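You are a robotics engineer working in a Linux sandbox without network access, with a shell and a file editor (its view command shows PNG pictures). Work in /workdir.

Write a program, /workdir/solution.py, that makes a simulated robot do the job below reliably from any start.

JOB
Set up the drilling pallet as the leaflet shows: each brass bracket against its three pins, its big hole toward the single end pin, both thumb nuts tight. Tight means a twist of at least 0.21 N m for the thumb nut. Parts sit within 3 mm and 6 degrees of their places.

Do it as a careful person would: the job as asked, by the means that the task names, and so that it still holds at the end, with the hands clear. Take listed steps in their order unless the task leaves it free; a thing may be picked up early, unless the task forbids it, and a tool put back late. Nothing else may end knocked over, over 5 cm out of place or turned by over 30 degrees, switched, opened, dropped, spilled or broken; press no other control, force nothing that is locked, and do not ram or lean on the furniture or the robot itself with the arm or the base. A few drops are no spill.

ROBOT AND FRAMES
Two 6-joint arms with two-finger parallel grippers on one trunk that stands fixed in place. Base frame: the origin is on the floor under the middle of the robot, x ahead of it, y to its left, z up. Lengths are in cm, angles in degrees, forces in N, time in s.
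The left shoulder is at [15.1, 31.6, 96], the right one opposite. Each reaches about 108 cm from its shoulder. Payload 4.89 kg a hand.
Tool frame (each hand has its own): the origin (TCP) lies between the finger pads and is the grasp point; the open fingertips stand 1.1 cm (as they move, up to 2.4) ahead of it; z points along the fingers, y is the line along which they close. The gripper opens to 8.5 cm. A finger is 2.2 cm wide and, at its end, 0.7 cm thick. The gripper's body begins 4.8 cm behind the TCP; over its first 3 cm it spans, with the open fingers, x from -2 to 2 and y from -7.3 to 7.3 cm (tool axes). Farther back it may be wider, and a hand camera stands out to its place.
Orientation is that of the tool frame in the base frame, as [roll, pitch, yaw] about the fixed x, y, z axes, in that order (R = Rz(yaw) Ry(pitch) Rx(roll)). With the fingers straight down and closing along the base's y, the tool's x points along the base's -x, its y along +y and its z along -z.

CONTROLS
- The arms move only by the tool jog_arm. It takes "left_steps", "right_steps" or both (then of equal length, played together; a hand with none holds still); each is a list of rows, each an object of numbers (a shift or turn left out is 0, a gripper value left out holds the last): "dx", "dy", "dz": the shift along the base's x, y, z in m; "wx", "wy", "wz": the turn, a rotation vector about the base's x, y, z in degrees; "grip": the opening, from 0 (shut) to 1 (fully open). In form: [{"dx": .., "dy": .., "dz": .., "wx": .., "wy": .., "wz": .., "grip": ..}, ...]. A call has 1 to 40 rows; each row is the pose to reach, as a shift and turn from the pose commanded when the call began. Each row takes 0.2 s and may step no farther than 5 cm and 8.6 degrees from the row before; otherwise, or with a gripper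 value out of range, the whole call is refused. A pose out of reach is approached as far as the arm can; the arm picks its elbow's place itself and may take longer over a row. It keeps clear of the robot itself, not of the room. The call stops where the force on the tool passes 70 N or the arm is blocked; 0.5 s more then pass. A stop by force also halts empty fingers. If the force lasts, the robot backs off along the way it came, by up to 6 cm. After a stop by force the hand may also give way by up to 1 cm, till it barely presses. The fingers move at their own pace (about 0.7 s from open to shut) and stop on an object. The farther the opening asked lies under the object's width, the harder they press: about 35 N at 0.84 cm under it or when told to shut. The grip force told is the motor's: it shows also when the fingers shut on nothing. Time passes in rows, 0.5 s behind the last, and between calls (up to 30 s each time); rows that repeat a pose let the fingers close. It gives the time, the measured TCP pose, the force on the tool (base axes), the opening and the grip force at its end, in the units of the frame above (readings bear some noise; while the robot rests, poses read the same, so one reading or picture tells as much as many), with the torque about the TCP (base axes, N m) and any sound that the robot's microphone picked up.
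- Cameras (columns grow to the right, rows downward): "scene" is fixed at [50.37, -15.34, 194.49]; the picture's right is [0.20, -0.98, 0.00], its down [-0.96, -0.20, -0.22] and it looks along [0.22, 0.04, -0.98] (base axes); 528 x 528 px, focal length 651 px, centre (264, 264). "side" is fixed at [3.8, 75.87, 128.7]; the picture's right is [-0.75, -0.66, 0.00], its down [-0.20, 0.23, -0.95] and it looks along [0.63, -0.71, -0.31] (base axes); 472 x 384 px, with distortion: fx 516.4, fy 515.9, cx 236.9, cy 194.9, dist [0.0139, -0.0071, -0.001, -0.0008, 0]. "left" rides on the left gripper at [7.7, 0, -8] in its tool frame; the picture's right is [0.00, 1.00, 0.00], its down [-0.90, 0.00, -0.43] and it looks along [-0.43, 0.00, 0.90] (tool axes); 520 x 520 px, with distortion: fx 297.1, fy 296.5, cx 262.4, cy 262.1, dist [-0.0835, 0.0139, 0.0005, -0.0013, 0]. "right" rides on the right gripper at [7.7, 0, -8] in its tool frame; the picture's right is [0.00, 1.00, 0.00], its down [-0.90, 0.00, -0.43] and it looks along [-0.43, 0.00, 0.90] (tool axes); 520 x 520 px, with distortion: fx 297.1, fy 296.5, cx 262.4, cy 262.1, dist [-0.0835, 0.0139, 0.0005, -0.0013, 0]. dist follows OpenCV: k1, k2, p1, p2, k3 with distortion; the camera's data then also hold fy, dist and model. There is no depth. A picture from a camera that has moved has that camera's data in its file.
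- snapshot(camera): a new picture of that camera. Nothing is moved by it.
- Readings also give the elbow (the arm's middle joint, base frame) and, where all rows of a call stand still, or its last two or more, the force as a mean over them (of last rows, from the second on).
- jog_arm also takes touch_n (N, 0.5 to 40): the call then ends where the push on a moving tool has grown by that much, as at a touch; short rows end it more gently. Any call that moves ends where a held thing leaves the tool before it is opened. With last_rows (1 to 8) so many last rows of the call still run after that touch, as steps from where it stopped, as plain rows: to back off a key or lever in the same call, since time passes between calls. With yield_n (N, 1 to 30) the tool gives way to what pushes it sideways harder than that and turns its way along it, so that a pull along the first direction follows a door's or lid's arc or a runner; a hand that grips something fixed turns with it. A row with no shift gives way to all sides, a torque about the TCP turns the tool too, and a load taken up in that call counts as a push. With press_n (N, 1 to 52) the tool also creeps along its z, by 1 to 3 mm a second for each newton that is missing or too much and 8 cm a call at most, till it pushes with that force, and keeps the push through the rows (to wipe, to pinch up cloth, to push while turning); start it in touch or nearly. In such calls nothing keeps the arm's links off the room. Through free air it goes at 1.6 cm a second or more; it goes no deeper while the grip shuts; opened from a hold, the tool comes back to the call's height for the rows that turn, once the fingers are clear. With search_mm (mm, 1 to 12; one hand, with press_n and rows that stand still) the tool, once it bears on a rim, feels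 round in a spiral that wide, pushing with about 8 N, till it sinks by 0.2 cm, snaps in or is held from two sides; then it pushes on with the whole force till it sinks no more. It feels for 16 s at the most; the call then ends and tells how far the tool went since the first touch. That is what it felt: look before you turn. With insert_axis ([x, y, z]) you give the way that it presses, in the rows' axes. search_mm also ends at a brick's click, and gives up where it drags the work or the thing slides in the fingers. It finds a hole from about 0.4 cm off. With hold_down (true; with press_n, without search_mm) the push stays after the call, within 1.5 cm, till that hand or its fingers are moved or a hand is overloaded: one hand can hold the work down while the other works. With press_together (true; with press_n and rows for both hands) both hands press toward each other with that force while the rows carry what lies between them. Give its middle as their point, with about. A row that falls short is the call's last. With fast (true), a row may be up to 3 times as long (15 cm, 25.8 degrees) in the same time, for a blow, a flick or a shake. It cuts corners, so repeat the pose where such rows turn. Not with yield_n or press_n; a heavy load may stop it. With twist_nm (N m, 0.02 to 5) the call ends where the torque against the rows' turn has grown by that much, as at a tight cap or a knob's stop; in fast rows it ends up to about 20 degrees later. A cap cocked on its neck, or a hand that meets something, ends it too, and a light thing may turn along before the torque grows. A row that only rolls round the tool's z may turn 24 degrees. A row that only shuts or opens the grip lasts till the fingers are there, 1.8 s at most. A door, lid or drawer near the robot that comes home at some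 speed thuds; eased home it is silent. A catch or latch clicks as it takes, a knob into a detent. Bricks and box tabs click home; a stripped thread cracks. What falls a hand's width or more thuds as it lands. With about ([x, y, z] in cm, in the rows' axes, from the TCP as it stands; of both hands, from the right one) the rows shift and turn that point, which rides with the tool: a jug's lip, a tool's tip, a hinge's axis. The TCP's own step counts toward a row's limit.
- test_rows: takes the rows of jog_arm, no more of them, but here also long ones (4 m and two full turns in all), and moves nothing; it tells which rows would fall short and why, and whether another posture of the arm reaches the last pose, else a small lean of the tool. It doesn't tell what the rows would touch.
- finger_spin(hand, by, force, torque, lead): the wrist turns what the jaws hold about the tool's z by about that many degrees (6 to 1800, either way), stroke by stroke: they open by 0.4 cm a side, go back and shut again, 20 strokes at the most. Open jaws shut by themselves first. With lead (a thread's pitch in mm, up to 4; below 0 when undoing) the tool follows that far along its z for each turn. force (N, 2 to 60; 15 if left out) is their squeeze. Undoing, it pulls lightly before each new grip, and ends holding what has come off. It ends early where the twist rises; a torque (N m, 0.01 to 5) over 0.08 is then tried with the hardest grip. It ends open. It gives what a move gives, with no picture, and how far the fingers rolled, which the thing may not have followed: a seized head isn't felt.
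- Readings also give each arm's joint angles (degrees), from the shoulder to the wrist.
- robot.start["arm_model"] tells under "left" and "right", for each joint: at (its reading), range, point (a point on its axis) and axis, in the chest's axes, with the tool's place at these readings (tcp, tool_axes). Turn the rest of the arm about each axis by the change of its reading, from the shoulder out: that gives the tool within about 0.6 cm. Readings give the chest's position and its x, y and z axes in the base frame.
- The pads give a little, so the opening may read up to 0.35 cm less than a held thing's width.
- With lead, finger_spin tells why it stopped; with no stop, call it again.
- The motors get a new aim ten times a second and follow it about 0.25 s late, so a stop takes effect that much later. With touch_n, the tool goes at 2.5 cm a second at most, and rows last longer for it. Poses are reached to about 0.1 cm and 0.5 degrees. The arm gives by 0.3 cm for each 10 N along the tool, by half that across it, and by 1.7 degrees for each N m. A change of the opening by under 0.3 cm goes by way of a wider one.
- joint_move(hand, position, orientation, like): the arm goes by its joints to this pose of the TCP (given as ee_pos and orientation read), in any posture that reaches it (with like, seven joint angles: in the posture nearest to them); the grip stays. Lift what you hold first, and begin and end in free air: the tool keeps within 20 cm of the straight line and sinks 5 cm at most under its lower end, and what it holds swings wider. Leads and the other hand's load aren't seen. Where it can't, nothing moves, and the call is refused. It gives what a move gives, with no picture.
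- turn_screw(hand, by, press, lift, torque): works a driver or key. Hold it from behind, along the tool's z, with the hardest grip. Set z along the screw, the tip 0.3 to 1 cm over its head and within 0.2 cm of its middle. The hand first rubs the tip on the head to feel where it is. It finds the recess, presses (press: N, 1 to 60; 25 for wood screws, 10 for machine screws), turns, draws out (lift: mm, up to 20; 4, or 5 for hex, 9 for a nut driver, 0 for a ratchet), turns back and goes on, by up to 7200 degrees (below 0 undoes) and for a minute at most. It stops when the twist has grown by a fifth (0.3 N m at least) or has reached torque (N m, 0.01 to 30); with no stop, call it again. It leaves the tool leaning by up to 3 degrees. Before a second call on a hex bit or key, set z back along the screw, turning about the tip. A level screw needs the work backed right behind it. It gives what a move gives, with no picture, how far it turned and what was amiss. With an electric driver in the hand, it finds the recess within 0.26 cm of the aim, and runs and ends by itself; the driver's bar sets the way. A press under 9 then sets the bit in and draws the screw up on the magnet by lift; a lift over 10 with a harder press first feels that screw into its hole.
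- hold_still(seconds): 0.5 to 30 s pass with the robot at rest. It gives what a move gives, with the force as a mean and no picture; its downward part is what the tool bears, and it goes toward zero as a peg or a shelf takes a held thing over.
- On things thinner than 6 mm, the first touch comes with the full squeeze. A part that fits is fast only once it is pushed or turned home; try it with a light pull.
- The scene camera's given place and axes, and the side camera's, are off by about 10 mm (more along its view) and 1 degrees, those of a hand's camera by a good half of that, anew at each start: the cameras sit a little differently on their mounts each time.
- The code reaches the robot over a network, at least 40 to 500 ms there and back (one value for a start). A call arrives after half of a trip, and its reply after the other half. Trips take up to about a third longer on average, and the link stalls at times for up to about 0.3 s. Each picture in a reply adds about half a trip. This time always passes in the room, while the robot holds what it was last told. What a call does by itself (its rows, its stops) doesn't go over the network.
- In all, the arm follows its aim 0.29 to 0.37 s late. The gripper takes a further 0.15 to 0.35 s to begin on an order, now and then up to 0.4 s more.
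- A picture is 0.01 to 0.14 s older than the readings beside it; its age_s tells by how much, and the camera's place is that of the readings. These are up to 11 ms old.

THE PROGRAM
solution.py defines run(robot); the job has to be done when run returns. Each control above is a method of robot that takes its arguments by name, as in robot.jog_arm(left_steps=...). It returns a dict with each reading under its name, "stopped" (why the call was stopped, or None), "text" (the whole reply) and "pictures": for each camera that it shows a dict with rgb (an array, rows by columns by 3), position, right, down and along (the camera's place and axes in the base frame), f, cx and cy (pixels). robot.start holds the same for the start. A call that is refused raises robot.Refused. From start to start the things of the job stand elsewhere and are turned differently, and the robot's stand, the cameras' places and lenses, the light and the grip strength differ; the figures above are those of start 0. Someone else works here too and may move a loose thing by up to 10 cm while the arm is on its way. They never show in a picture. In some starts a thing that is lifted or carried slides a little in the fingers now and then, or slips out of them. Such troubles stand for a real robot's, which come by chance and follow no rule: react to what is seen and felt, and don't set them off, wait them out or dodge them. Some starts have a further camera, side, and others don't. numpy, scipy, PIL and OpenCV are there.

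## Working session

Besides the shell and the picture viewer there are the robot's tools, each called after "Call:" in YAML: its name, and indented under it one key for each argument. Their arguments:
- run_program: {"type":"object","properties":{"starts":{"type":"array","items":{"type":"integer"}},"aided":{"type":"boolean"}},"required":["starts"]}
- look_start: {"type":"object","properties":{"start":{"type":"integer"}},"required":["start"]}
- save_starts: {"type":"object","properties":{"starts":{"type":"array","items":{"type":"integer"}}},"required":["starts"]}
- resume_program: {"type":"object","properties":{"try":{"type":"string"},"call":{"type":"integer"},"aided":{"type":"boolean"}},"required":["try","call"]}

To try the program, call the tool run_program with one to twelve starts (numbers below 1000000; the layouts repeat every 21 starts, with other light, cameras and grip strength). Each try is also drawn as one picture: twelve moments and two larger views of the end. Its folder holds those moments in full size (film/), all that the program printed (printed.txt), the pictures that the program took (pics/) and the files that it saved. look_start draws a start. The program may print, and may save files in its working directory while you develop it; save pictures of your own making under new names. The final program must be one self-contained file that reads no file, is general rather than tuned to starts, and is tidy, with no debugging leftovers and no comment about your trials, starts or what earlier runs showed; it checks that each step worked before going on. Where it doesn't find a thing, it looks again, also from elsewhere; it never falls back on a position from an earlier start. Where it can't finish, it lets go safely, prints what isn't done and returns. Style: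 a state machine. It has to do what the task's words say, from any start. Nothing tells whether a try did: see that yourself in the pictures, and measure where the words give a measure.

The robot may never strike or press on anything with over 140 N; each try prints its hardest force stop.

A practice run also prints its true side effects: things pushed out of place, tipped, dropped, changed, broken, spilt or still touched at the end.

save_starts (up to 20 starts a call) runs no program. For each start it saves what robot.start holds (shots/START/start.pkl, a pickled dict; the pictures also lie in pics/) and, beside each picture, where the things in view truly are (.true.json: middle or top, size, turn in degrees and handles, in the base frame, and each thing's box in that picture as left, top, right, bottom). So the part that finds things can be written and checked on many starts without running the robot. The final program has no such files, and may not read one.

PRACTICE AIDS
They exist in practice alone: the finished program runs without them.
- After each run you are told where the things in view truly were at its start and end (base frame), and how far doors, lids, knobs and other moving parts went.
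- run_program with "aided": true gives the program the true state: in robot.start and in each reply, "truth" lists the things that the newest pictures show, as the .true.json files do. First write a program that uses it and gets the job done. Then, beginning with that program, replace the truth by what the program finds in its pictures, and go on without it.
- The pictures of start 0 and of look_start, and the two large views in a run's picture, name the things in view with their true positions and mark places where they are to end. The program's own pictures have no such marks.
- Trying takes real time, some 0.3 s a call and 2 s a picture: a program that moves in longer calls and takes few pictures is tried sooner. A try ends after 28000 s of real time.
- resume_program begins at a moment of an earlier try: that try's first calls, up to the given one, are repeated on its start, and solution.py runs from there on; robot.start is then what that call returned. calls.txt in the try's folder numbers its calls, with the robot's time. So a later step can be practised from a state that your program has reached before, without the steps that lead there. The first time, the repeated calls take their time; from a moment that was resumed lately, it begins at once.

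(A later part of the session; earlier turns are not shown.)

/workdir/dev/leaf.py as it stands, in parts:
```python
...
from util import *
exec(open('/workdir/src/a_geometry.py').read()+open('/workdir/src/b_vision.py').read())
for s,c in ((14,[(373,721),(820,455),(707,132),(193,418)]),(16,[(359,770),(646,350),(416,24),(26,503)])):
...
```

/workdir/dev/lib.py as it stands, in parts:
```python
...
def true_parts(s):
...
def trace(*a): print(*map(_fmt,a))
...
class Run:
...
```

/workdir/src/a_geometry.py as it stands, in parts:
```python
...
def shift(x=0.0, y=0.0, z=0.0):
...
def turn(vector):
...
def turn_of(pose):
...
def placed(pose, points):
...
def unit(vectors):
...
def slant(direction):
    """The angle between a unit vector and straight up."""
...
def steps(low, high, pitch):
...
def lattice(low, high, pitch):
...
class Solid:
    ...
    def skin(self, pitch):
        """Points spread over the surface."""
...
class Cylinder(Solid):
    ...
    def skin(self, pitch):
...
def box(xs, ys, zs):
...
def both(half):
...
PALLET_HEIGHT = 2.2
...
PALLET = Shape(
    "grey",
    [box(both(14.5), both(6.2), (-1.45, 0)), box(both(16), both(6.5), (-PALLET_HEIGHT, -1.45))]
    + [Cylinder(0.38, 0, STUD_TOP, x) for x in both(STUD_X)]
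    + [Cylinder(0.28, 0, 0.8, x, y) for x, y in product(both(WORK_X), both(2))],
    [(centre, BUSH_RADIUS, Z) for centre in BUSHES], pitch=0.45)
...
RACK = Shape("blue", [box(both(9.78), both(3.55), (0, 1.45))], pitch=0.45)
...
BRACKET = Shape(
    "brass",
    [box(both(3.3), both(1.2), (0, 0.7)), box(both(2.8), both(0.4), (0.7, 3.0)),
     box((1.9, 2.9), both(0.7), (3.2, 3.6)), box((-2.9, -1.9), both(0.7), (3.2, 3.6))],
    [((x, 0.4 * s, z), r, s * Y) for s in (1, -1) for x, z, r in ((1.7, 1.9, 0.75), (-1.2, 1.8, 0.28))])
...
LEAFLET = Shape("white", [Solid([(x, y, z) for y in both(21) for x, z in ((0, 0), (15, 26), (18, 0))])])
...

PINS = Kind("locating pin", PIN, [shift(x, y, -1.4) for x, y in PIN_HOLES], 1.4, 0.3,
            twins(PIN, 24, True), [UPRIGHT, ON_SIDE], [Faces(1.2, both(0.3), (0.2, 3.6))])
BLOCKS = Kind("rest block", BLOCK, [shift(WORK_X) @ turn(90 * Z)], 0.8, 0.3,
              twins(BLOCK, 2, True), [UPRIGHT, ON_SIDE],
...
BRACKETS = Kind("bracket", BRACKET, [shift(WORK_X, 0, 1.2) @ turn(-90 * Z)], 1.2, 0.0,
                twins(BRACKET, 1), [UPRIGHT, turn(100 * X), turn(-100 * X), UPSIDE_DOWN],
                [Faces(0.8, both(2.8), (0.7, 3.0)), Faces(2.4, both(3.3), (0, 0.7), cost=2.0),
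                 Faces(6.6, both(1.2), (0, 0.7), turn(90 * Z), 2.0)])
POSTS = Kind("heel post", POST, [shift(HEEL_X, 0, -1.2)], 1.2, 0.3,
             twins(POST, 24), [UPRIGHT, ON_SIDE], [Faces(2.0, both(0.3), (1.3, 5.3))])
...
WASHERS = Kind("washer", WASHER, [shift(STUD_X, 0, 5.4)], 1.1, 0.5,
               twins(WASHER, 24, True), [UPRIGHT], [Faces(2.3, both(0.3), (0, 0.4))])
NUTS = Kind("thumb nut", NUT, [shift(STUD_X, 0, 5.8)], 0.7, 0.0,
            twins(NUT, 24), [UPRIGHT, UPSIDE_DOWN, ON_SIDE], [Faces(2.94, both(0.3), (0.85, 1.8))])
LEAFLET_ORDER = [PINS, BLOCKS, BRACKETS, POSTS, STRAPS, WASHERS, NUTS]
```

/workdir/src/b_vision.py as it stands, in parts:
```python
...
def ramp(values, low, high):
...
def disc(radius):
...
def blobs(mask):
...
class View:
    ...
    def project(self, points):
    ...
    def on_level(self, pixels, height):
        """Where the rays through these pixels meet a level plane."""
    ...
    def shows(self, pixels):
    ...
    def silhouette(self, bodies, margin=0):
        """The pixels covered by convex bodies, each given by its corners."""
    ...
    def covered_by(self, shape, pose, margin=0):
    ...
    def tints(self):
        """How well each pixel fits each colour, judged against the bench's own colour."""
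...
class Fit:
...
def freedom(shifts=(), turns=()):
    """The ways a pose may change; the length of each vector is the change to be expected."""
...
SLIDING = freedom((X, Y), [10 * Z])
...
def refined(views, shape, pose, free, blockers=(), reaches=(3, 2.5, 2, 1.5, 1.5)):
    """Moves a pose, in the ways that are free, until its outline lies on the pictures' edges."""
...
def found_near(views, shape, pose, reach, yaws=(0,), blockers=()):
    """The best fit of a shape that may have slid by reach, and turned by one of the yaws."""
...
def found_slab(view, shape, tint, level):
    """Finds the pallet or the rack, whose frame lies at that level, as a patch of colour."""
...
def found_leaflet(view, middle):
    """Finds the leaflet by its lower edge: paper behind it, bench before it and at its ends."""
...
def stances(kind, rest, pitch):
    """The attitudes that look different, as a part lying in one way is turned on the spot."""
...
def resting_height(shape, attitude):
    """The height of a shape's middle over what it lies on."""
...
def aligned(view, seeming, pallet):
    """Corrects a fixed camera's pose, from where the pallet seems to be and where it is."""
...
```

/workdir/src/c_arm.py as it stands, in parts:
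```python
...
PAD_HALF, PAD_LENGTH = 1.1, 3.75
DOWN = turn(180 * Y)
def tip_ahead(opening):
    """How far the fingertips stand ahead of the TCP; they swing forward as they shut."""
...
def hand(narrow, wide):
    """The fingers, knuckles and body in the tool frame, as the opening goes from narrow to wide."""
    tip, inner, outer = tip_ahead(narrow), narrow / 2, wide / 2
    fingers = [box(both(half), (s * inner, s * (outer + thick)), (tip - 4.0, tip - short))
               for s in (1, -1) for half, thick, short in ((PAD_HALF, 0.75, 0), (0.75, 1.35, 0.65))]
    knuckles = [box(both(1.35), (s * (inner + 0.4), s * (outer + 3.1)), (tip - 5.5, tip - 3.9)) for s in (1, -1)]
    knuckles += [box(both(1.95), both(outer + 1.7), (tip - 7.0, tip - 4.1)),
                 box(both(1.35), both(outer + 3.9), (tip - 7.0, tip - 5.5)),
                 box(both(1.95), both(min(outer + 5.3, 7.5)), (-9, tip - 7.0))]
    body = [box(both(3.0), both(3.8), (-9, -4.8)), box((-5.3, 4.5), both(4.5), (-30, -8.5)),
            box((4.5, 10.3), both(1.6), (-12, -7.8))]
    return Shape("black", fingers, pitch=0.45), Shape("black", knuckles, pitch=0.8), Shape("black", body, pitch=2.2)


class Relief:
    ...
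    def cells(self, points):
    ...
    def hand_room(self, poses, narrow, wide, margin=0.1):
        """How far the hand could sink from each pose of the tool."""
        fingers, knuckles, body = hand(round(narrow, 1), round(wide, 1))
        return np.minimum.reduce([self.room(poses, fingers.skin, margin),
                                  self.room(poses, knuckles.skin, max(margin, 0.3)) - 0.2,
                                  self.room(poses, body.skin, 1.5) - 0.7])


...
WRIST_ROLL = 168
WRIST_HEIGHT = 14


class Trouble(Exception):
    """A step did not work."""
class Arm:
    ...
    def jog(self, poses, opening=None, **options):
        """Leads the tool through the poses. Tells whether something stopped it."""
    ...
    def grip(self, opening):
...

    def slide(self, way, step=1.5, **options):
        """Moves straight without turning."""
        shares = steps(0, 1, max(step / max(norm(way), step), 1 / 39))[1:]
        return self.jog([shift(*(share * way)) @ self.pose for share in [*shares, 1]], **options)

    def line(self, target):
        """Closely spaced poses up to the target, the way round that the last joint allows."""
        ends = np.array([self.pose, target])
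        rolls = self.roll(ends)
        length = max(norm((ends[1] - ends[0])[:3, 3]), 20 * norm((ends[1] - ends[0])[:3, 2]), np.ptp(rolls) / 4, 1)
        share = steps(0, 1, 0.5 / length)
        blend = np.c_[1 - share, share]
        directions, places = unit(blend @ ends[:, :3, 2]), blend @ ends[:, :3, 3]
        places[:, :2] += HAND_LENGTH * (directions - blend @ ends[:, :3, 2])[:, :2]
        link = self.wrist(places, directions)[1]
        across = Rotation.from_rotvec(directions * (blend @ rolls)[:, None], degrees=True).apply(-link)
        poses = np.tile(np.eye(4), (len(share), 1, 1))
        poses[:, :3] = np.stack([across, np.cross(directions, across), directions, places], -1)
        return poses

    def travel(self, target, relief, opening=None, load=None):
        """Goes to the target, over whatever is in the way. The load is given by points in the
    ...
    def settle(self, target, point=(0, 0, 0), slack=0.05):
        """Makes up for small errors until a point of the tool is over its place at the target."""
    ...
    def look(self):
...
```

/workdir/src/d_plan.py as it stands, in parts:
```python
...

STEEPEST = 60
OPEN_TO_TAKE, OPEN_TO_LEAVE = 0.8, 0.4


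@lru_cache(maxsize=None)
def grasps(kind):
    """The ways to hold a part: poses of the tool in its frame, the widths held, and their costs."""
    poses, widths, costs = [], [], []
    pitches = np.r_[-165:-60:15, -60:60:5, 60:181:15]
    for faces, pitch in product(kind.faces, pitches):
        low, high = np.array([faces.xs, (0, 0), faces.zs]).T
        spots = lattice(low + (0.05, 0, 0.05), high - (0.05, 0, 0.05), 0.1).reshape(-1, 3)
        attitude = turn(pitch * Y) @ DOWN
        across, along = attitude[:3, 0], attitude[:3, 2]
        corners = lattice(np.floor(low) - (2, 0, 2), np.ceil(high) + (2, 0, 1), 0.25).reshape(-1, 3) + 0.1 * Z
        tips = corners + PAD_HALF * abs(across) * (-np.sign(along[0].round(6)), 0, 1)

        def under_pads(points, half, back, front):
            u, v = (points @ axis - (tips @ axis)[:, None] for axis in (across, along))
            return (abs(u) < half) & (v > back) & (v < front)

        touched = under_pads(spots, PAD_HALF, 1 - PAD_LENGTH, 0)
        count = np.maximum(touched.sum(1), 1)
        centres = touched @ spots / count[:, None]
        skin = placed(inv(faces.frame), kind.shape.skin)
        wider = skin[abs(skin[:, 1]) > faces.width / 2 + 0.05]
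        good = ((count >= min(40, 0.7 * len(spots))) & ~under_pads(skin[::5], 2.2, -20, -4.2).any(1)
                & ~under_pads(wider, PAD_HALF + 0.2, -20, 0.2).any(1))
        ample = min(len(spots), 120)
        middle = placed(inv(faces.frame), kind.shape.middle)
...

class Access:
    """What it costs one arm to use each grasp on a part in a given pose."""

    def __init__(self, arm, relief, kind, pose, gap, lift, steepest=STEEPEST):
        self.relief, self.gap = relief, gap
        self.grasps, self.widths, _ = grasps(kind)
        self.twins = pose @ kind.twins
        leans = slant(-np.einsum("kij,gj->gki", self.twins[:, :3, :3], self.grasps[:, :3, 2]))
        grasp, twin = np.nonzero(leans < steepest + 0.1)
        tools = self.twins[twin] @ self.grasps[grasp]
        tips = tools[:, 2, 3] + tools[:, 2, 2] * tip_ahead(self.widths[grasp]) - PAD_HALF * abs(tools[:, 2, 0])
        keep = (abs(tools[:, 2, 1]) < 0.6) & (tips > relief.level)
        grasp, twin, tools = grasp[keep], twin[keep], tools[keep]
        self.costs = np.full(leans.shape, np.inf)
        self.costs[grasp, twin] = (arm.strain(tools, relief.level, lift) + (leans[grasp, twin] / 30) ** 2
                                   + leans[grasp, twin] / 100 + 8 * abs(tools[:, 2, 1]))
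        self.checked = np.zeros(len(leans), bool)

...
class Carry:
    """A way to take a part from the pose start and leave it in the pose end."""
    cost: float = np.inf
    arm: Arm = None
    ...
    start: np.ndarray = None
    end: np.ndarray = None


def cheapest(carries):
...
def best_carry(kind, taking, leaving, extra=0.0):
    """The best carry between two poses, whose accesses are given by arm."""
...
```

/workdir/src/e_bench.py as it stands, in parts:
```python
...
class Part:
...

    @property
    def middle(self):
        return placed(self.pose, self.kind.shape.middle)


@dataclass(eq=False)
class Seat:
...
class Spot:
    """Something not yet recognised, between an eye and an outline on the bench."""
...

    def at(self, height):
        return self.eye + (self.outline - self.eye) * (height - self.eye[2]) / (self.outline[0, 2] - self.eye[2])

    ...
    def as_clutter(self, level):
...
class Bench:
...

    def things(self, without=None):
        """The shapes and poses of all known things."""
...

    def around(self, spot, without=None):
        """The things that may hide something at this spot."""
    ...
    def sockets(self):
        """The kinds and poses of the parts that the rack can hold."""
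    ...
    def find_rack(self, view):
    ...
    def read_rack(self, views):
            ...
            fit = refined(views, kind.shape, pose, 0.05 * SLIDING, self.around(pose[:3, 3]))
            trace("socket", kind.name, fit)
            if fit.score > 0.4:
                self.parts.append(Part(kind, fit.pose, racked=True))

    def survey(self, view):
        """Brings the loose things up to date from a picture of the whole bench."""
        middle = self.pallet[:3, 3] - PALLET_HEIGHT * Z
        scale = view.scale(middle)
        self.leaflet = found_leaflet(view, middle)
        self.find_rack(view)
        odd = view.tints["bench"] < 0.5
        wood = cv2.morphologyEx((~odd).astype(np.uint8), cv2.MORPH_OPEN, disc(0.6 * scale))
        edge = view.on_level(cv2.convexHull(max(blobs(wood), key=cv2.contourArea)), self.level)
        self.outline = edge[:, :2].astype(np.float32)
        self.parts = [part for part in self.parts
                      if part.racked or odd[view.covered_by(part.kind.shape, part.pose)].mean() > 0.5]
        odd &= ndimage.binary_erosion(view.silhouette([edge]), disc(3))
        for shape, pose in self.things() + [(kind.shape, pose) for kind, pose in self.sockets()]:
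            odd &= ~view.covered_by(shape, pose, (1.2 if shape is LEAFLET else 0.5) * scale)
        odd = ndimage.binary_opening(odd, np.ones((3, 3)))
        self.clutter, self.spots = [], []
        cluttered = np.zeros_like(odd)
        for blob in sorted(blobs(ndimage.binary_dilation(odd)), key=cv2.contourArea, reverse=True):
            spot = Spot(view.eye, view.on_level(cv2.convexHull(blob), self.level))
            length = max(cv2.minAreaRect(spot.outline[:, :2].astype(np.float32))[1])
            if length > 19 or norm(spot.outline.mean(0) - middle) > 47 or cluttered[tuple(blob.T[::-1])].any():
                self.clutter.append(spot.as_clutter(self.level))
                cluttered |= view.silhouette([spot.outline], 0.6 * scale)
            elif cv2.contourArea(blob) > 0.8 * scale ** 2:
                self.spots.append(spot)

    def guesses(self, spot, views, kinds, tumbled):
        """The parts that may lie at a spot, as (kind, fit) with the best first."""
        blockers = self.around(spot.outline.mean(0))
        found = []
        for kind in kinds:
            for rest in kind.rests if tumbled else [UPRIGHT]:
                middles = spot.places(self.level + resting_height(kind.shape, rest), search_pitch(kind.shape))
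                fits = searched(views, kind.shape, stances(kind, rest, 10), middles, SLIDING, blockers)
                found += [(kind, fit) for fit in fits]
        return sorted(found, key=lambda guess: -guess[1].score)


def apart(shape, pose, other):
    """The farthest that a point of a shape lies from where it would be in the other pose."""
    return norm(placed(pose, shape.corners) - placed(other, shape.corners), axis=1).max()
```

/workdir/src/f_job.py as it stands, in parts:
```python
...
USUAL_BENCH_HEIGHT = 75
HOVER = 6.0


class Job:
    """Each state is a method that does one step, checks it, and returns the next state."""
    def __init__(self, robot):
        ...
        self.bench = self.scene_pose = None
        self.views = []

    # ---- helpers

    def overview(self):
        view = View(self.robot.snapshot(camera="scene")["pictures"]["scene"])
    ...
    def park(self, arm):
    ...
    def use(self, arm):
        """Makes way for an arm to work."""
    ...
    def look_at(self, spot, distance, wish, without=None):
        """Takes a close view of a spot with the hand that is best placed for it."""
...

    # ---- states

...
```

```bash
cd /workdir && python3 - <<'E'
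s=open('/workdir/src/e_bench.py').read()
a=s.index('    def survey(self, view):');b=s.index('    def guesses(')
s=s[:a]+'''    def survey(self, view):
        """Brings the loose things up to date from a picture of the whole bench."""
        self.leaflet = found_leaflet(view, self.middle)
        self.find_rack(view)
        odd = view.tints["bench"] < 0.5
        wood = ndimage.binary_opening(~odd, disc(0.6 * view.scale(self.middle)))
        self.outline = view.on_level(cv2.convexHull(max(blobs(wood), key=cv2.contourArea)), self.level)
        self.parts = [part for part in self.parts
                      if part.racked or odd[view.covered_by(part.kind.shape, part.pose)].mean() > 0.5]
        self.clutter = []
        self.spots, large = self.unexplained(view)
        self.clutter = [spot.as_clutter(self.level) for spot in large]

    def inland(self, point):
        """How far a point lies inside the bench's edge."""
        return cv2.pointPolygonTest(self.outline[:, :2].astype(np.float32), point[:2].tolist(), True)

    def unexplained(self, view):
        """The spots of a view that no known thing accounts for: those that may be parts, and others."""
        scale = view.scale(self.middle)
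        odd = (view.tints["bench"] < 0.5) & (view.hidden == 0)
        odd &= ndimage.binary_erosion(view.silhouette([self.outline]), disc(3))
        for shape, pose in self.things() + self.clutter + [(kind.shape, pose) for kind, pose in self.sockets()]:
            odd &= ~view.covered_by(shape, pose, {LEAFLET: 1.2, PALLET: 0.25}.get(shape, 0.5) * scale)
        odd = ndimage.binary_opening(odd, np.ones((max(3, int(0.5 * scale)),) * 2))
        small, large, cluttered = [], [], np.zeros_like(odd)
        for blob in sorted(blobs(ndimage.binary_dilation(odd)), key=cv2.contourArea, reverse=True):
            spot = Spot(view.eye, view.on_level(cv2.convexHull(blob), self.level))
            length = max(cv2.minAreaRect(spot.outline[:, :2].astype(np.float32))[1])
            if length > 19 or norm(spot.middle - self.middle) > 47 or cluttered[tuple(blob.T[::-1])].any():
                large.append(spot)
                cluttered |= view.silhouette([spot.outline], 0.6 * scale)
            elif cv2.contourArea(blob) > 0.7 * scale ** 2 and self.inland(spot.middle) > 0:
                small.append(spot)
        return small, large

'''+s[b:]
s=s.replace('''    def things(self, without=None):''','''    @property
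    def middle(self):
        return self.pallet[:3, 3] - PALLET_HEIGHT * Z

    def things(self, without=None):''')
s=s.replace('''    def at(self, height):''','''    @property
    def middle(self):
        outline = self.at(self.outline[0, 2] + 1)
        return (outline.min(0) + outline.max(0)) / 2

    def at(self, height):''')
s=s.replace("self.around(spot.outline.mean(0))","self.around(spot.middle)")
s=s.replace('''            trace("socket", kind.name, fit)
            if fit.score > 0.4:''','''            trace("socket", kind.name, fit)
            if fit.edges > 0.42:''')
s=s.replace('''

def apart(shape''','''
    def free_place(self, part):
        """A clear place on the bench, handy for both arms, where a part can be set down."""
        relief = self.relief(without=part)
        clear = ndimage.distance_transform_edt(relief.maps[0] < self.level + 0.1) * relief.PITCH
        places = self.middle + lattice((-25, -35, 0), (0, 45, 0), 1.0).reshape(-1, 3)
        room = np.minimum(clear[tuple(relief.cells(places).T)], [self.inland(place) - 3 for place in places])
        costs = (-np.minimum(room, part.kind.shape.radius + 4) + 0.08 * norm(places[:, :2] - (72, -5), axis=1)
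                 + 0.02 * norm(places - part.middle, axis=1))
        return places[costs.argmin()]


def apart(shape''')
open('/workdir/src/e_bench.py','w').write(s)

s=open('/workdir/src/c_arm.py').read()
a=s.index('    def slide(');b=s.index('    def line(')
s=s[:a]+'''    def slide(self, way, step=2.0, **options):
        """Moves straight without turning. Tells whether something stopped it."""
        shares = steps(0, 1, max(step / max(norm(way), step), 1 / 38))[1:]
        return self.jog([shift(*(share * way)) @ self.pose for share in [*shares, 1]], **options)

    def sink(self, target):
        """Lines up over the target and goes down to it, ready to stop at a touch."""
        rises = steps(0, max((self.pose - target)[2, 3], 0.1), 0.5)[::-1]
        return self.jog([shift(z=rise) @ target for rise in [*rises, 0]], touch_n=TOUCH)

'''+s[b:]
s=s.replace("WRIST_HEIGHT = 14\n","WRIST_HEIGHT = 14\nTOUCH = 6\n")
open('/workdir/src/c_arm.py','w').write(s)

s=open('/workdir/src/d_plan.py').read()
s=s.replace('''@lru_cache(maxsize=None)
def view_attitudes''','''def next_carry(arms, relief, kind, pose, seat, place):
    """The first carry on a part's way to its seat. Where no one grasp serves for both ends, the
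    way leads over the free place, to change the hand or the grasp or to turn the part over."""
    def access(where, gap=OPEN_TO_TAKE, steepest=STEEPEST):
        return {arm: Access(arm, relief, kind, where, gap, steepest) for arm in arms}

    def onward(start, goals):
        return cheapest(best_carry(kind, start, goal, cost) for cost, goal in goals)

    start, stops = access(pose), []
    goals = [(0.0, access(shift(z=kind.drop) @ seat, OPEN_TO_LEAVE, 10 if kind is NUTS else STEEPEST))]
    best = onward(start, goals)
    if best.arm:
        best.end, best.seats = shift(z=-kind.drop) @ best.end, True
    for rests in (kind.rests[:1], kind.rests[1:], []):
        if best.cost < min([cost for cost, _ in goals], default=np.inf) + SET_DOWN_COST:
            break
        stops += [access(shift(*(place + resting_height(kind.shape, rest) * Z)) @ stance @ shift(*-kind.shape.middle))
                  for rest in rests for stance in stances(kind, rest, 30)]
        goals = [(onward(stop, goals).cost + SET_DOWN_COST, stop) for stop in stops]
        goals = [(cost, stop) for cost, stop in goals if cost < np.inf]
        stops = [stop for stop in stops if all(stop is not goal for _, goal in goals)]
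        best = cheapest([best, onward(start, goals)])
    return best


@lru_cache(maxsize=None)
def view_attitudes''')
s=s.replace("    end: np.ndarray = None\n","    end: np.ndarray = None\n    seats: bool = False\n")
s=s.replace("gap, lift, steepest=STEEPEST","gap, steepest").replace("relief.level, lift)","relief.level, HOVER)")
s=s.replace("STEEPEST = 60\n","STEEPEST = 60\nHOVER = 5.0\nSET_DOWN_COST = 5.0\n")
open('/workdir/src/d_plan.py','w').write(s)

s=open('/workdir/src/f_job.py').read()
s=s.replace("HOVER = 6.0\n","THREAD_PITCH_MM = 1.25\nMOST_TROUBLES = 3\n")
s=s.replace('''        self.views = []

''','''        self.views = []
        self.part = self.seat = self.carry = self.held = None
        self.troubles = 0

''',1)
a=s.index('    # ---- states')
s=s[:a]+'''    def views_of(self, points):
        """The nearest of the recent views that show these points."""
        middle = points.mean(0)
        good = [view for view in self.views if view.shows(view.project(points)).mean() > 0.9
                and slant(unit(view.eye - middle)) < 60 and norm(view.eye - middle) < 42]
        return sorted(good, key=lambda view: norm(view.eye - middle))[:3]

    def holding(self):
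        return abs(self.arm.opening - self.carry.width + 0.1) < 0.3

    def height(self):
        """How far the held part is above where it is to be left."""
        return (self.arm.pose @ self.held - self.carry.end)[2, 3]

    # ---- states: finding things

    def find_pallet(self):
        for arm in self.arms:
            self.park(arm)
        view = self.overview()
        fit = found_slab(view, PALLET, "white", USUAL_BENCH_HEIGHT + PALLET_HEIGHT)
        if fit.score < 0.3:
            raise Trouble("the pallet is not to be seen")
        self.bench = Bench(fit.pose)
        self.bench.survey(view)
        self.use(self.arm)
        view.pose = self.scene_pose = aligned(view, fit.pose, self.bench.pallet)
        self.bench.survey(view)
        return self.identify

    def survey(self):
        for arm in self.arms:
            self.park(arm)
        self.views = []
        self.bench.survey(self.overview())
        return self.identify

    def identify(self):
        """Finds out what lies at one of the spots, from as many sides as that takes."""
        bench = self.bench
        if not bench.spots:
            return self.choose if bench.rack_known else self.read_rack
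        spot = min(bench.spots, key=lambda spot: (-spot.looks, spot.middle[1] * self.arm.inward))
        views = self.views_of(spot.middle + lattice((-3, -3, -1), (3, 3, 2), 3).reshape(-1, 3))
        guesses = bench.guesses(spot, views, LEAFLET_ORDER, tumbled=spot.looks > 1) if views else []
        kind, fit = guesses[0] if guesses else (None, Fit(shift()))
        if kind is BRACKETS:
            other = refined(views, BRACKET, fit.pose @ turn(180 * Z), SLIDING, bench.around(spot.middle))
            fit, other = sorted([fit, other], key=lambda way: -way.holes)
        trace("spot", spot.middle, len(views), kind, fit)
        if fit.score > 0.5 and (kind is not BRACKETS or fit.holes > other.holes + 0.25):
            bench.parts.append(Part(kind, fit.pose))
        elif spot.looks < 3:
            def wish(poses, toward):
                if kind is BRACKETS:
                    return 6 * ramp(abs(toward @ fit.pose[:3, 1]), 0.65, 0)
                likeness = [toward @ unit(view.eye - spot.middle) for view in views] or [0.5]
                return abs(slant(toward) - 25) / 30 + 4 * np.max(likeness, axis=0)

            spot.looks += 1
            self.look_at(spot.middle, 22 if views else 30, wish, without=spot)
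            return self.identify
        else:
            bench.clutter.append(spot.as_clutter(bench.level))
        bench.spots.remove(spot)
        return self.identify

    def read_rack(self):
        corners = placed(self.bench.rack, RACK.corners)
        if not self.views_of(corners):
            self.look_at(corners.mean(0), 28, lambda poses, toward: slant(toward) / 20)
        self.bench.read_rack(self.views_of(corners) or self.views[-1:])
        return self.choose

    # ---- states: moving a part

    def choose(self):
        """Picks the next seat in the leaflet's order, a part for it and the way to carry it."""
        bench = self.bench
        seats = [seat for seat in bench.seats if not seat.filled]
        if not seats:
            return self.finish
        kind = seats[0].kind
        seats = sorted((seat for seat in seats if seat.kind is kind), key=lambda seat: (bench.pallet @ seat.place)[1, 3])
        parts = sorted((part for part in bench.parts if part.kind is kind), key=lambda part: (part.racked, part.middle[1]))
        for self.part, self.seat in product(parts, seats):
            self.carry = next_carry(self.arms, bench.relief(without=self.part), kind, self.part.pose,
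                                    bench.pallet @ self.seat.place, bench.free_place(self.part))
            if self.carry.arm:
                trace("CARRY", kind, self.carry.arm.side, self.carry.cost, self.carry.seats, self.carry.width, self.part.pose, self.carry.end, "tool", self.carry.start @ self.carry.grasp, self.carry.end @ self.carry.grasp)
                return self.approach
        raise Trouble(f"no {kind.name} is within reach")

    def approach(self):
        """Goes over the part and looks where exactly it lies."""
        part, carry = self.part, self.carry
        self.use(carry.arm)
        self.views = []
        self.arm.travel(shift(z=HOVER) @ carry.start @ carry.grasp, self.bench.relief(), carry.width + OPEN_TO_TAKE)
        fit = found_near([self.arm.look()], part.kind.shape, carry.start, 0.4,
                         blockers=self.bench.around(part.middle, without=part))
        trace("aim", fit, apart(part.kind.shape, fit.pose, carry.start))
        if fit.edges < 0.4:
            self.bench.parts.remove(part)
            self.bench.rack_known &= not part.racked
            raise Trouble(f"the {part.kind.name} is not where it was")
        part.pose = carry.start = fit.pose
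        return self.take

    def take(self):
        arm, carry = self.arm, self.carry
        target = carry.start @ carry.grasp
        arm.sink(target)
        if (arm.pose - target)[2, 3] > 0.25:
            raise Trouble(f"the fingers met something beside the {self.part.kind.name}")
        arm.settle(target, slack=0.15)
        error = inv(target) @ arm.pose
        arm.grip(0)
        if not self.holding():
            raise Trouble(f"the fingers missed the {self.part.kind.name}")
        self.held = inv(carry.grasp @ shift(*error[:3, 3] * (1, 0, 1)) @ turn(turn_of(error) * Y))
        self.bench.parts.remove(self.part)
        return self.bring

    def bring(self):
        """Carries the part over its place and looks how it sits in the fingers."""
        arm, carry, shape = self.arm, self.carry, self.part.kind.shape
        relief, target = self.bench.relief(), carry.end @ inv(self.held)
        room = relief.hand_room(target[None], carry.width, carry.width, 1.5)[0]
        over = shift(z=1.2 + max(self.part.kind.entry * carry.seats, -room)) @ target
        arm.travel(over, relief, load=placed(self.held, shape.skin[::3]))
        if not self.holding():
            raise Trouble(f"the {self.part.kind.name} slipped")
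        x, y, z = arm.pose[:3, :3].T
        fit = refined([arm.look()], shape, arm.pose @ self.held, freedom((0.3 * x, 0.3 * z), [5 * y]))
        trace("in hand", fit, (inv(arm.pose) @ fit.pose - self.held)[:3, 3], turn_of(inv(arm.pose) @ fit.pose @ inv(self.held)))
        return self.lower

    def lower(self):
        """Lowers the part into its place, feeling for the way in if it catches."""
        arm, carry, kind = self.arm, self.carry, self.part.kind
        target = carry.end @ inv(self.held)
        room = self.bench.relief().hand_room(target[None], carry.width, carry.width + OPEN_TO_LEAVE)[0]
        lowest = np.clip(0.05 - room, -0.3, kind.drop)
        over = shift(z=kind.entry * carry.seats + 0.3) @ target
        if not arm.sink(over) and carry.seats:
            arm.settle(over, self.held[:3, 3])
        trace("over", (arm.pose @ self.held - carry.end)[:3, 3], turn_of(arm.pose @ inv(target)), lowest)
        arm.slide((lowest - self.height()) * Z, 0.3, touch_n=TOUCH)
        trace("in", (arm.pose @ self.held - carry.end)[:3, 3])
        if kind is NUTS and carry.seats:
            return self.tighten
        if self.height() > max(lowest, 0) + 0.2:
            arm.jog([arm.pose] * 3, press_n=8, search_mm=4, insert_axis=[0, 0, -1])
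            trace("SEARCHED", (arm.pose @ self.held - carry.end)[:3, 3])
        if self.height() > max(lowest, 0) + 0.2:
            raise Trouble(f"the {kind.name} does not go in")
        return self.push_home if kind is BRACKETS and carry.seats else self.release

    def push_home(self):
        """Slides the bracket against the two side pins, then against the end pin."""
        for axis in (1, 0):
            self.arm.slide(0.4 * self.carry.end[:3, axis], 0.08, touch_n=3)
            trace("pushed", (inv(self.carry.end) @ self.arm.pose @ self.held)[:3, 3])
        return self.release

    def tighten(self):
        return None

    def release(self):
        """Lets go, backs off and looks whether the part lies as it should."""
        arm, carry, kind = self.arm, self.carry, self.part.kind
        arm.grip(carry.width + OPEN_TO_LEAVE)
        self.held = None
        arm.slide(HOVER * Z)
        fit = found_near([arm.look()], kind.shape, carry.end, 0.3, blockers=self.bench.around(carry.end[:3, 3]))
        trace("left", fit, apart(kind.shape, fit.pose, carry.end))
        if carry.seats:
            self.seat.filled = True
        else:
            self.bench.parts.append(Part(kind, fit.pose))
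        return self.choose

    # ---- states: the end

    def finish(self):
        for arm in self.arms:
            self.park(arm)


def run(robot):
    job = Job(robot)
    state = job.find_pallet
    while state:
        try:
            state = state()
        except Trouble as trouble:
            print(trouble)
            job.arm.look()
            job.overview()
            return
'''
open('/workdir/src/f_job.py','w').write(s)
E
cat > dev/t.py <<'E'
from lib import *
for R in (Run(9),Run(10,3),Run(10,7)):
    j=R.job();b=j.bench
    nuts=[sp.middle for sp in b.spots if min(norm(p[:3,3]-sp.middle) for k,p in true_parts(R.start))>3 and sp.middle[1]<0]
    b.spots=[];b.parts=[Part(k,shift(z=b.level-74)@p,k in(PINS,WASHERS)) for k,p in true_parts(R.start)]+[Part(NUTS,shift(*(n-Z))) for n in nuts]
    while True:
        t=time.time()
        try:
            if j.choose().__name__=='finish':break
        except Trouble as e: print(e);break
        if time.time()-t>3: print('   ',time.time()-t)
        b.parts.remove(j.part)
        if j.carry.seats: j.seat.filled=True
        else: b.parts.append(Part(j.part.kind,j.carry.end))
E
cd dev; python3 t.py | sed 's/CARRY //'
```

```text
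locating pin right 0.64 True 1.20 (86.80,-0.40,74.48 y-94.0 t0.0) (86.67,-33.38,74.88 y-75.0 t0.0) tool (86.75,-0.43,78.36 y-154.0 t175.0) (86.66,-33.32,78.76 y105.0 t175.0)
locating pin right 0.52 True 1.20 (83.00,-0.10,74.48 y-94.0 t0.0) (82.27,-33.37,78.68 y180.0 t180.0) tool (83.00,-0.10,78.88 y-154.0 t180.0) (82.27,-33.37,79.28 y180.0 t180.0)
locating pin right 0.57 True 1.20 (79.20,0.20,74.48 y-94.0 t0.0) (80.55,-31.55,78.68 y165.0 t180.0) tool (78.98,0.09,78.38 y-154.0 t180.0) (80.31,-31.48,78.78 y165.0 t180.0)
locating pin right 0.87 True 1.20 (87.10,3.60,74.48 y-94.0 t0.0) (88.41,-11.55,74.88 y15.0 t0.0) tool (86.87,3.49,78.68 y-154.0 t170.0) (88.16,-11.62,79.08 y-165.0 t170.0)
locating pin right 0.78 True 1.20 (83.30,3.90,74.48 y-94.0 t0.0) (86.69,-9.73,78.68 y120.0 t180.0) tool (83.30,3.90,78.88 y-154.0 t180.0) (86.69,-9.73,79.28 y120.0 t180.0)
locating pin right 0.53 True 1.20 (79.50,4.20,74.48 y-94.0 t0.0) (82.29,-9.72,78.68 y165.0 t180.0) tool (79.50,4.20,78.88 y-154.0 t180.0) (82.29,-9.72,79.28 y165.0 t180.0)
no rest block is within reach
locating pin right 0.65 True 1.20 (75.50,9.20,74.44 y-78.0 t0.0) (86.68,-28.36,74.84 y-75.1 t0.0) tool (75.45,9.17,78.33 y-153.0 t175.0) (86.66,-28.30,78.73 y104.9 t175.0)
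locating pin right 0.69 True 1.20 (79.20,10.00,74.44 y-78.0 t0.0) (82.28,-28.35,74.84 y-90.1 t0.0) tool (79.15,9.97,78.33 y-153.0 t175.0) (82.28,-28.29,78.73 y89.9 t175.0)
locating pin right 1.14 True 1.20 (82.90,10.80,74.44 y-78.0 t0.0) (80.56,-26.52,74.84 y-30.1 t0.0) tool (82.45,10.57,78.64 y-153.0 t170.0) (80.12,-26.27,79.04 y149.9 t170.0)
locating pin right 0.45 True 1.20 (74.60,13.10,74.44 y-78.0 t0.0) (88.45,-6.54,78.64 y179.9 t180.0) tool (74.60,13.10,78.09 y-153.0 t180.0) (88.45,-6.54,78.49 y179.9 t180.0)
locating pin right 0.85 True 1.20 (78.30,13.90,74.44 y-78.0 t0.0) (86.73,-4.71,74.84 y-45.1 t0.0) tool (78.25,13.87,78.83 y-153.0 t175.0) (86.68,-4.67,79.23 y134.9 t175.0)
locating pin left 0.63 True 1.20 (82.00,14.70,74.44 y-78.0 t0.0) (82.33,-4.70,78.64 y104.9 t180.0) tool (81.75,14.71,78.09 y177.0 t180.0) (82.26,-4.46,78.49 y104.9 t180.0)
no rest block is within reach
locating pin right 1.28 True 1.20 (84.20,12.10,74.42 y-93.0 t0.0) (87.29,-23.33,74.82 y75.0 t0.0) tool (83.97,11.98,78.63 y-153.0 t170.0) (87.22,-23.58,79.03 y-105.0 t170.0)
locating pin right 0.79 True 1.20 (80.40,12.30,74.42 y-93.0 t0.0) (91.69,-23.33,74.82 y-75.0 t0.0) tool (80.36,12.26,78.31 y-138.0 t175.0) (91.67,-23.28,78.71 y105.0 t175.0)
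locating pin right 0.57 True 1.20 (76.60,12.50,74.42 y-93.0 t0.0) (85.56,-21.51,78.62 y165.0 t180.0) tool (76.38,12.39,78.32 y-153.0 t180.0) (85.32,-21.45,78.72 y165.0 t180.0)
locating pin right 2.02 True 1.20 (84.40,16.10,74.42 y-93.0 t0.0) (93.41,-1.51,74.82 y15.0 t0.0) tool (84.07,15.80,78.93 y-138.0 t165.0) (92.98,-1.62,79.33 y-165.0 t165.0)
locating pin left 0.78 True 1.20 (80.60,16.30,74.42 y-93.0 t0.0) (87.29,0.32,74.82 y-30.0 t0.0) tool (80.54,16.30,78.81 y177.0 t175.0) (87.23,0.34,79.21 y150.0 t175.0)
locating pin left 1.34 True 1.20 (76.80,16.50,74.42 y-93.0 t0.0) (91.69,0.32,78.62 y135.0 t180.0) tool (76.35,16.52,78.71 y177.0 t165.0) (91.37,0.63,79.11 y135.0 t165.0)
rest block right 14.39 False 2.20 (104.90,-7.90,74.02 y6.0 t0.0) (76.49,-17.51,74.02 y150.0 t0.0) tool (102.75,-8.13,76.77 y-174.0 t150.0) (74.61,-16.43,76.77 y150.0 t150.0)
rest block right 5.18 True 6.00 (76.49,-17.51,74.02 y150.0 t0.0) (89.49,-21.51,76.22 y-180.0 t0.0) tool (75.61,-19.03,76.04 y-120.0 t180.0) (89.49,-23.26,78.24 y-90.0 t180.0)
no rest block is within reach
```

```bash
cd /workdir && python3 - <<'E'
s=open('/workdir/src/d_plan.py').read()
a=s.index('    poses, widths, costs = [], [], []');b=s.index('class Access')
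s=s[:a]+'''    poses, widths, costs = [], [], []
    for faces in kind.faces:
        known = np.zeros((0, 3, 3))
        for pitch, spin in product(sorted(np.r_[-165:-60:15, -60:60:5, 60:181:15], key=abs), (0, 180)):
            attitude = turn(pitch * Y) @ DOWN @ turn(spin * Z)
            if np.all(norm(known - (faces.frame @ attitude)[:3, :3], axis=(1, 2)) > 0.01):
                known = np.vstack([known, (kind.twins @ faces.frame @ attitude)[:, :3, :3]])
                for tip, cost in zip(*fingertip_places(kind.shape, faces, attitude)):
                    poses.append(faces.frame @ shift(*tip) @ attitude @ shift(z=-tip_ahead(faces.width)))
                    widths.append(faces.width)
                    costs.append(cost)
    return np.array(poses), np.array(widths), np.array(costs)


'''+s[b:]
s=s.replace('''@lru_cache(maxsize=None)
def grasps''','''def fingertip_places(shape, faces, attitude):
    """Where the fingertips may lie to pinch these faces, and how poor a hold each place gives."""
    low, high = np.array([faces.xs, (0, 0), faces.zs]).T
    across, along = attitude[:3, 0], attitude[:3, 2]
    corners = np.array([(x, 0, z + 0.1) for x in steps(np.floor(low[0]) - 2, np.ceil(high[0]) + 2, 0.125)
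                        for z in steps(np.floor(low[2]) - 2, np.ceil(high[2]), 0.25)])
    tips = corners + PAD_HALF * abs(across) * (-np.sign(along[0].round(6)), 0, 1)

    def covered(points, half, back, front):
        u, v = (points @ axis - (tips @ axis)[:, None] for axis in (across, along))
        return (abs(u) < half) & (v > back) & (v < front)

    squares = lattice(low + (0.05, 0, 0.05), high - (0.05, 0, 0.05), 0.1).reshape(-1, 3)
    touched = covered(squares, PAD_HALF, 1 - PAD_LENGTH, 0)
    area = np.maximum(touched.sum(1), 1)
    centres = touched @ squares / area[:, None]
    skin, middle = (placed(inv(faces.frame), points) for points in (shape.skin, shape.middle))
    wider = skin[abs(skin[:, 1]) > faces.width / 2 + 0.05]
    good = ((area >= min(40, 0.7 * len(squares))) & ~covered(skin[::5], 2.2, -20, -4.2).any(1)
            & ~covered(wider, PAD_HALF + 0.2, -20, 0.2).any(1))
    costs = (faces.cost + np.maximum(min(len(squares), 120) / area - 1, 0) + 0.4 * norm(centres - middle, axis=1)
             + abs((centres - tips) @ across) + 0.3 * abs((tips - centres) @ along - 0.8))
    return tips[good], costs[good]


@lru_cache(maxsize=None)
def grasps''')
open('/workdir/src/d_plan.py','w').write(s)
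s=open('/workdir/src/c_arm.py').read()
s=s.replace("(tip - 5.5, tip - 3.9))","(tip - 5.5, tip - 4.0))").replace("box(both(1.95), both(outer + 1.7), (tip - 7.0, tip - 4.1))","box(both(1.95), both(outer + 1.3), (tip - 7.0, tip - 3.9))").replace("(0.75, 1.35, 0.65)","(0.75, 1.3, 0.65)")
s=s.replace("self.room(poses, knuckles.skin, max(margin, 0.3)) - 0.2","self.room(poses, knuckles.skin, margin) - 0.2")
open('/workdir/src/c_arm.py','w').write(s)
s=open('/workdir/src/a_geometry.py').read()
s=s.replace("1.4, 0.3,","1.4, -0.3,").replace("0.8, 0.3,","0.8, 0.55,").replace("1.2, 0.3,","1.2, -0.3,")
open('/workdir/src/a_geometry.py','w').write(s)
s=open('/workdir/src/f_job.py').read()
a=s.index('        room = self.bench.relief().hand_room(target[None], carry.width, carry.width + OPEN_TO_LEAVE)');b=s.index('        over = shift(z=kind.entry * carry.seats + 0.3)')
s=s[:a]+s[b:]
s=s.replace(", lowest)\n",")\n").replace("arm.slide((lowest - self.height()) * Z, 0.3","arm.slide(-(self.height() + 0.3) * Z, 0.3").replace("max(lowest, 0) + 0.2","max(kind.drop, 0.25)")
open('/workdir/src/f_job.py','w').write(s)
E
cd dev; python3 t.py | sed 's/CARRY //' | grep -v "^locating"
```

```text
rest block right 5.12 True 2.20 (66.60,4.60,74.08 y-19.0 t0.0) (84.47,-31.55,76.28 y-0.0 t0.0) tool (65.85,4.86,76.80 y161.0 t145.0) (83.68,-31.55,79.00 y180.0 t145.0)
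    3.1777524948120117
rest block right 4.01 True 2.20 (71.60,11.50,74.08 y3.0 t0.0) (84.49,-11.55,76.28 y-0.0 t0.0) tool (70.58,11.45,77.09 y-177.0 t155.0) (83.47,-11.55,79.29 y180.0 t155.0)
bracket right 0.61 True 0.80 (68.10,-30.10,74.08 y33.0 t0.0) (84.47,-31.55,77.48 y180.0 t0.0) tool (68.10,-30.10,78.13 y33.0 t180.0) (84.47,-31.55,81.53 y180.0 t180.0)
    4.267226219177246
bracket right 0.26 True 0.80 (65.20,-20.30,74.08 y-33.0 t0.0) (84.49,-11.55,77.48 y-0.0 t0.0) tool (65.20,-20.30,78.13 y147.0 t180.0) (84.49,-11.55,81.53 y180.0 t180.0)
heel post right 0.46 True 2.00 (72.40,-17.50,74.08 y-152.0 t0.0) (84.48,-25.35,75.08 y90.0 t0.0) tool (72.40,-17.50,78.61 y-167.0 t180.0) (84.48,-25.35,79.61 y-90.0 t180.0)
heel post right 0.44 True 2.00 (66.90,-10.10,74.08 y0.0 t0.0) (84.48,-17.75,75.08 y90.0 t0.0) tool (66.90,-10.10,78.61 y-165.0 t180.0) (84.48,-17.75,79.61 y-90.0 t180.0)
strap clamp right 0.25 True 2.20 (76.80,-51.80,74.08 y139.0 t0.0) (84.48,-28.25,80.48 y-90.0 t0.0) tool (76.80,-51.80,76.60 y139.0 t180.0) (84.48,-28.25,83.00 y-90.0 t180.0)
    5.818053960800171
strap clamp right 0.28 True 2.20 (72.50,-37.80,74.08 y145.0 t0.0) (84.49,-14.85,80.48 y90.0 t0.0) tool (72.50,-37.80,76.60 y145.0 t180.0) (84.49,-14.85,83.00 y90.0 t180.0)
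washer right 1.77 True 2.30 (95.30,-1.00,76.68 y-94.0 t0.0) (84.48,-28.35,81.68 y-0.0 t0.0) tool (94.64,-1.32,78.93 y-154.0 t160.0) (83.74,-28.35,83.93 y180.0 t160.0)
washer left 1.77 True 2.30 (95.60,3.00,76.68 y-94.0 t0.0) (84.49,-14.75,81.68 y-30.0 t0.0) tool (94.90,3.24,78.93 y161.0 t160.0) (83.85,-14.38,83.93 y150.0 t160.0)
thumb nut right 7.55 False 2.94 (106.29,-48.95,74.08 y0.0 t0.0) (71.48,-5.55,74.08 y15.0 t0.0) tool (105.68,-49.11,76.80 y-165.0 t155.0) (70.87,-5.71,76.80 y-165.0 t155.0)
thumb nut right 0.22 True 2.94 (95.60,-40.74,74.08 y0.0 t0.0) (84.48,-28.35,82.08 y-0.0 t0.0) tool (95.60,-40.74,77.06 y165.0 t180.0) (84.48,-28.35,85.06 y180.0 t180.0)
thumb nut right 0.19 True 2.94 (71.48,-5.55,74.08 y15.0 t0.0) (84.49,-14.75,82.08 y15.0 t0.0) tool (71.48,-5.55,77.06 y-165.0 t180.0) (84.49,-14.75,85.06 y-165.0 t180.0)
rest block right 5.18 True 2.20 (88.30,-38.30,74.04 y-129.0 t0.0) (84.48,-26.53,76.24 y-0.1 t0.0) tool (87.72,-39.01,76.76 y-129.0 t145.0) (83.56,-26.53,78.96 y179.9 t145.0)
rest block left 12.72 False 2.20 (96.50,-4.40,74.04 y116.0 t0.0) (70.50,-4.53,74.04 y-30.0 t0.0) tool (95.12,-1.57,76.80 y116.0 t155.0) (67.78,-2.96,76.80 y150.0 t155.0)
rest block left 4.20 True 2.20 (70.50,-4.53,74.04 y-30.0 t0.0) (84.52,-6.53,76.24 y-0.1 t0.0) tool (69.82,-4.13,76.79 y150.0 t150.0) (83.73,-6.53,78.99 y179.9 t150.0)
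bracket right 0.44 True 0.80 (67.40,-30.60,74.04 y70.0 t0.0) (84.48,-26.53,77.44 y179.9 t0.0) tool (67.40,-30.60,78.09 y70.0 t180.0) (84.48,-26.53,81.49 y179.9 t180.0)
bracket right 0.24 True 0.80 (68.90,-13.80,74.04 y4.0 t0.0) (84.52,-6.53,77.44 y-0.1 t0.0) tool (68.90,-13.80,78.09 y-176.0 t180.0) (84.52,-6.53,81.49 y179.9 t180.0)
heel post right 1.40 True 2.00 (99.00,-15.80,74.04 y100.0 t0.0) (84.49,-20.33,75.04 y-60.1 t0.0) tool (98.69,-15.86,78.53 y-170.0 t165.0) (84.34,-20.05,79.53 y119.9 t165.0)
heel post right 1.19 True 2.00 (89.80,4.10,74.04 y170.0 t0.0) (84.51,-12.73,75.04 y59.9 t0.0) tool (89.50,3.99,78.53 y-160.0 t165.0) (84.35,-13.00,79.53 y-120.1 t165.0)
strap clamp right 0.73 True 2.20 (96.60,-32.90,74.04 y-79.0 t0.0) (84.49,-23.23,80.44 y-90.1 t0.0) tool (96.60,-32.90,76.57 y101.0 t180.0) (84.49,-23.23,82.97 y89.9 t180.0)
strap clamp right 0.86 True 2.20 (98.10,-24.90,74.04 y-168.0 t0.0) (84.52,-9.83,80.44 y89.9 t0.0) tool (97.85,-24.95,76.72 y-168.0 t170.0) (84.52,-9.58,83.12 y89.9 t170.0)
washer right 2.82 True 2.30 (91.20,12.60,76.64 y-78.0 t0.0) (84.49,-23.33,81.64 y-0.1 t0.0) tool (90.40,12.19,78.90 y-153.0 t155.0) (83.59,-23.33,83.90 y179.9 t155.0)
washer left 1.10 True 2.30 (90.30,16.50,76.64 y-78.0 t0.0) (84.52,-9.73,81.64 y-30.1 t0.0) tool (89.92,16.52,78.82 y177.0 t170.0) (84.19,-9.54,83.82 y149.9 t170.0)
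thumb nut right 0.19 True 2.94 (91.11,-48.41,74.04 y0.0 t0.0) (84.49,-23.33,82.04 y-0.1 t0.0) tool (91.11,-48.41,77.02 y165.0 t180.0) (84.49,-23.33,85.02 y179.9 t180.0)
thumb nut right 0.19 True 2.94 (83.37,-46.64,74.04 y0.0 t0.0) (84.52,-9.73,82.04 y14.9 t0.0) tool (83.37,-46.64,77.02 y165.0 t180.0) (84.52,-9.73,85.02 y-165.1 t180.0)
rest block right 13.37 False 2.20 (104.90,-7.90,74.02 y6.0 t0.0) (76.49,-17.51,74.02 y0.0 t0.0) tool (102.75,-8.13,76.77 y-174.0 t150.0) (74.32,-17.51,76.77 y180.0 t150.0)
rest block right 4.19 True 2.20 (76.49,-17.51,74.02 y0.0 t0.0) (89.49,-21.51,76.22 y0.0 t0.0) tool (75.70,-17.51,76.77 y180.0 t150.0) (88.70,-21.51,78.97 y-180.0 t150.0)
rest block left 4.30 True 2.20 (77.00,0.90,74.02 y-82.0 t0.0) (89.49,-1.51,76.22 y0.0 t0.0) tool (76.87,1.81,76.77 y98.0 t150.0) (88.57,-1.51,78.97 y-180.0 t150.0)
bracket right 0.31 True 0.80 (72.30,-27.50,74.02 y112.0 t0.0) (89.49,-21.51,77.42 y-180.0 t0.0) tool (72.30,-27.50,78.07 y112.0 t180.0) (89.49,-21.51,81.47 y-180.0 t180.0)
bracket right 1.24 True 0.80 (73.20,-10.30,74.02 y-148.0 t0.0) (89.49,-1.51,77.42 y0.0 t0.0) tool (73.42,-10.16,78.23 y-148.0 t170.0) (89.23,-1.51,81.63 y0.0 t170.0)
heel post right 0.54 True 2.00 (82.00,-3.90,74.02 y111.0 t0.0) (89.49,-15.31,75.02 y90.0 t0.0) tool (82.00,-3.90,78.81 y-159.0 t180.0) (89.49,-15.31,79.81 y-90.0 t180.0)
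heel post right 0.60 True 2.00 (71.50,-1.40,74.02 y-13.0 t0.0) (89.49,-7.71,75.02 y75.0 t0.0) tool (71.44,-1.42,78.64 y-163.0 t175.0) (89.47,-7.77,79.64 y-105.0 t175.0)
strap clamp right 0.27 True 2.20 (73.30,-37.80,74.02 y8.0 t0.0) (89.49,-18.21,80.42 y-90.0 t0.0) tool (73.30,-37.80,76.55 y-172.0 t180.0) (89.49,-18.21,82.95 y90.0 t180.0)
no strap clamp is within reach
```

```bash
cd /workdir; python3 dev/build.py
```

```text
(no output)
```

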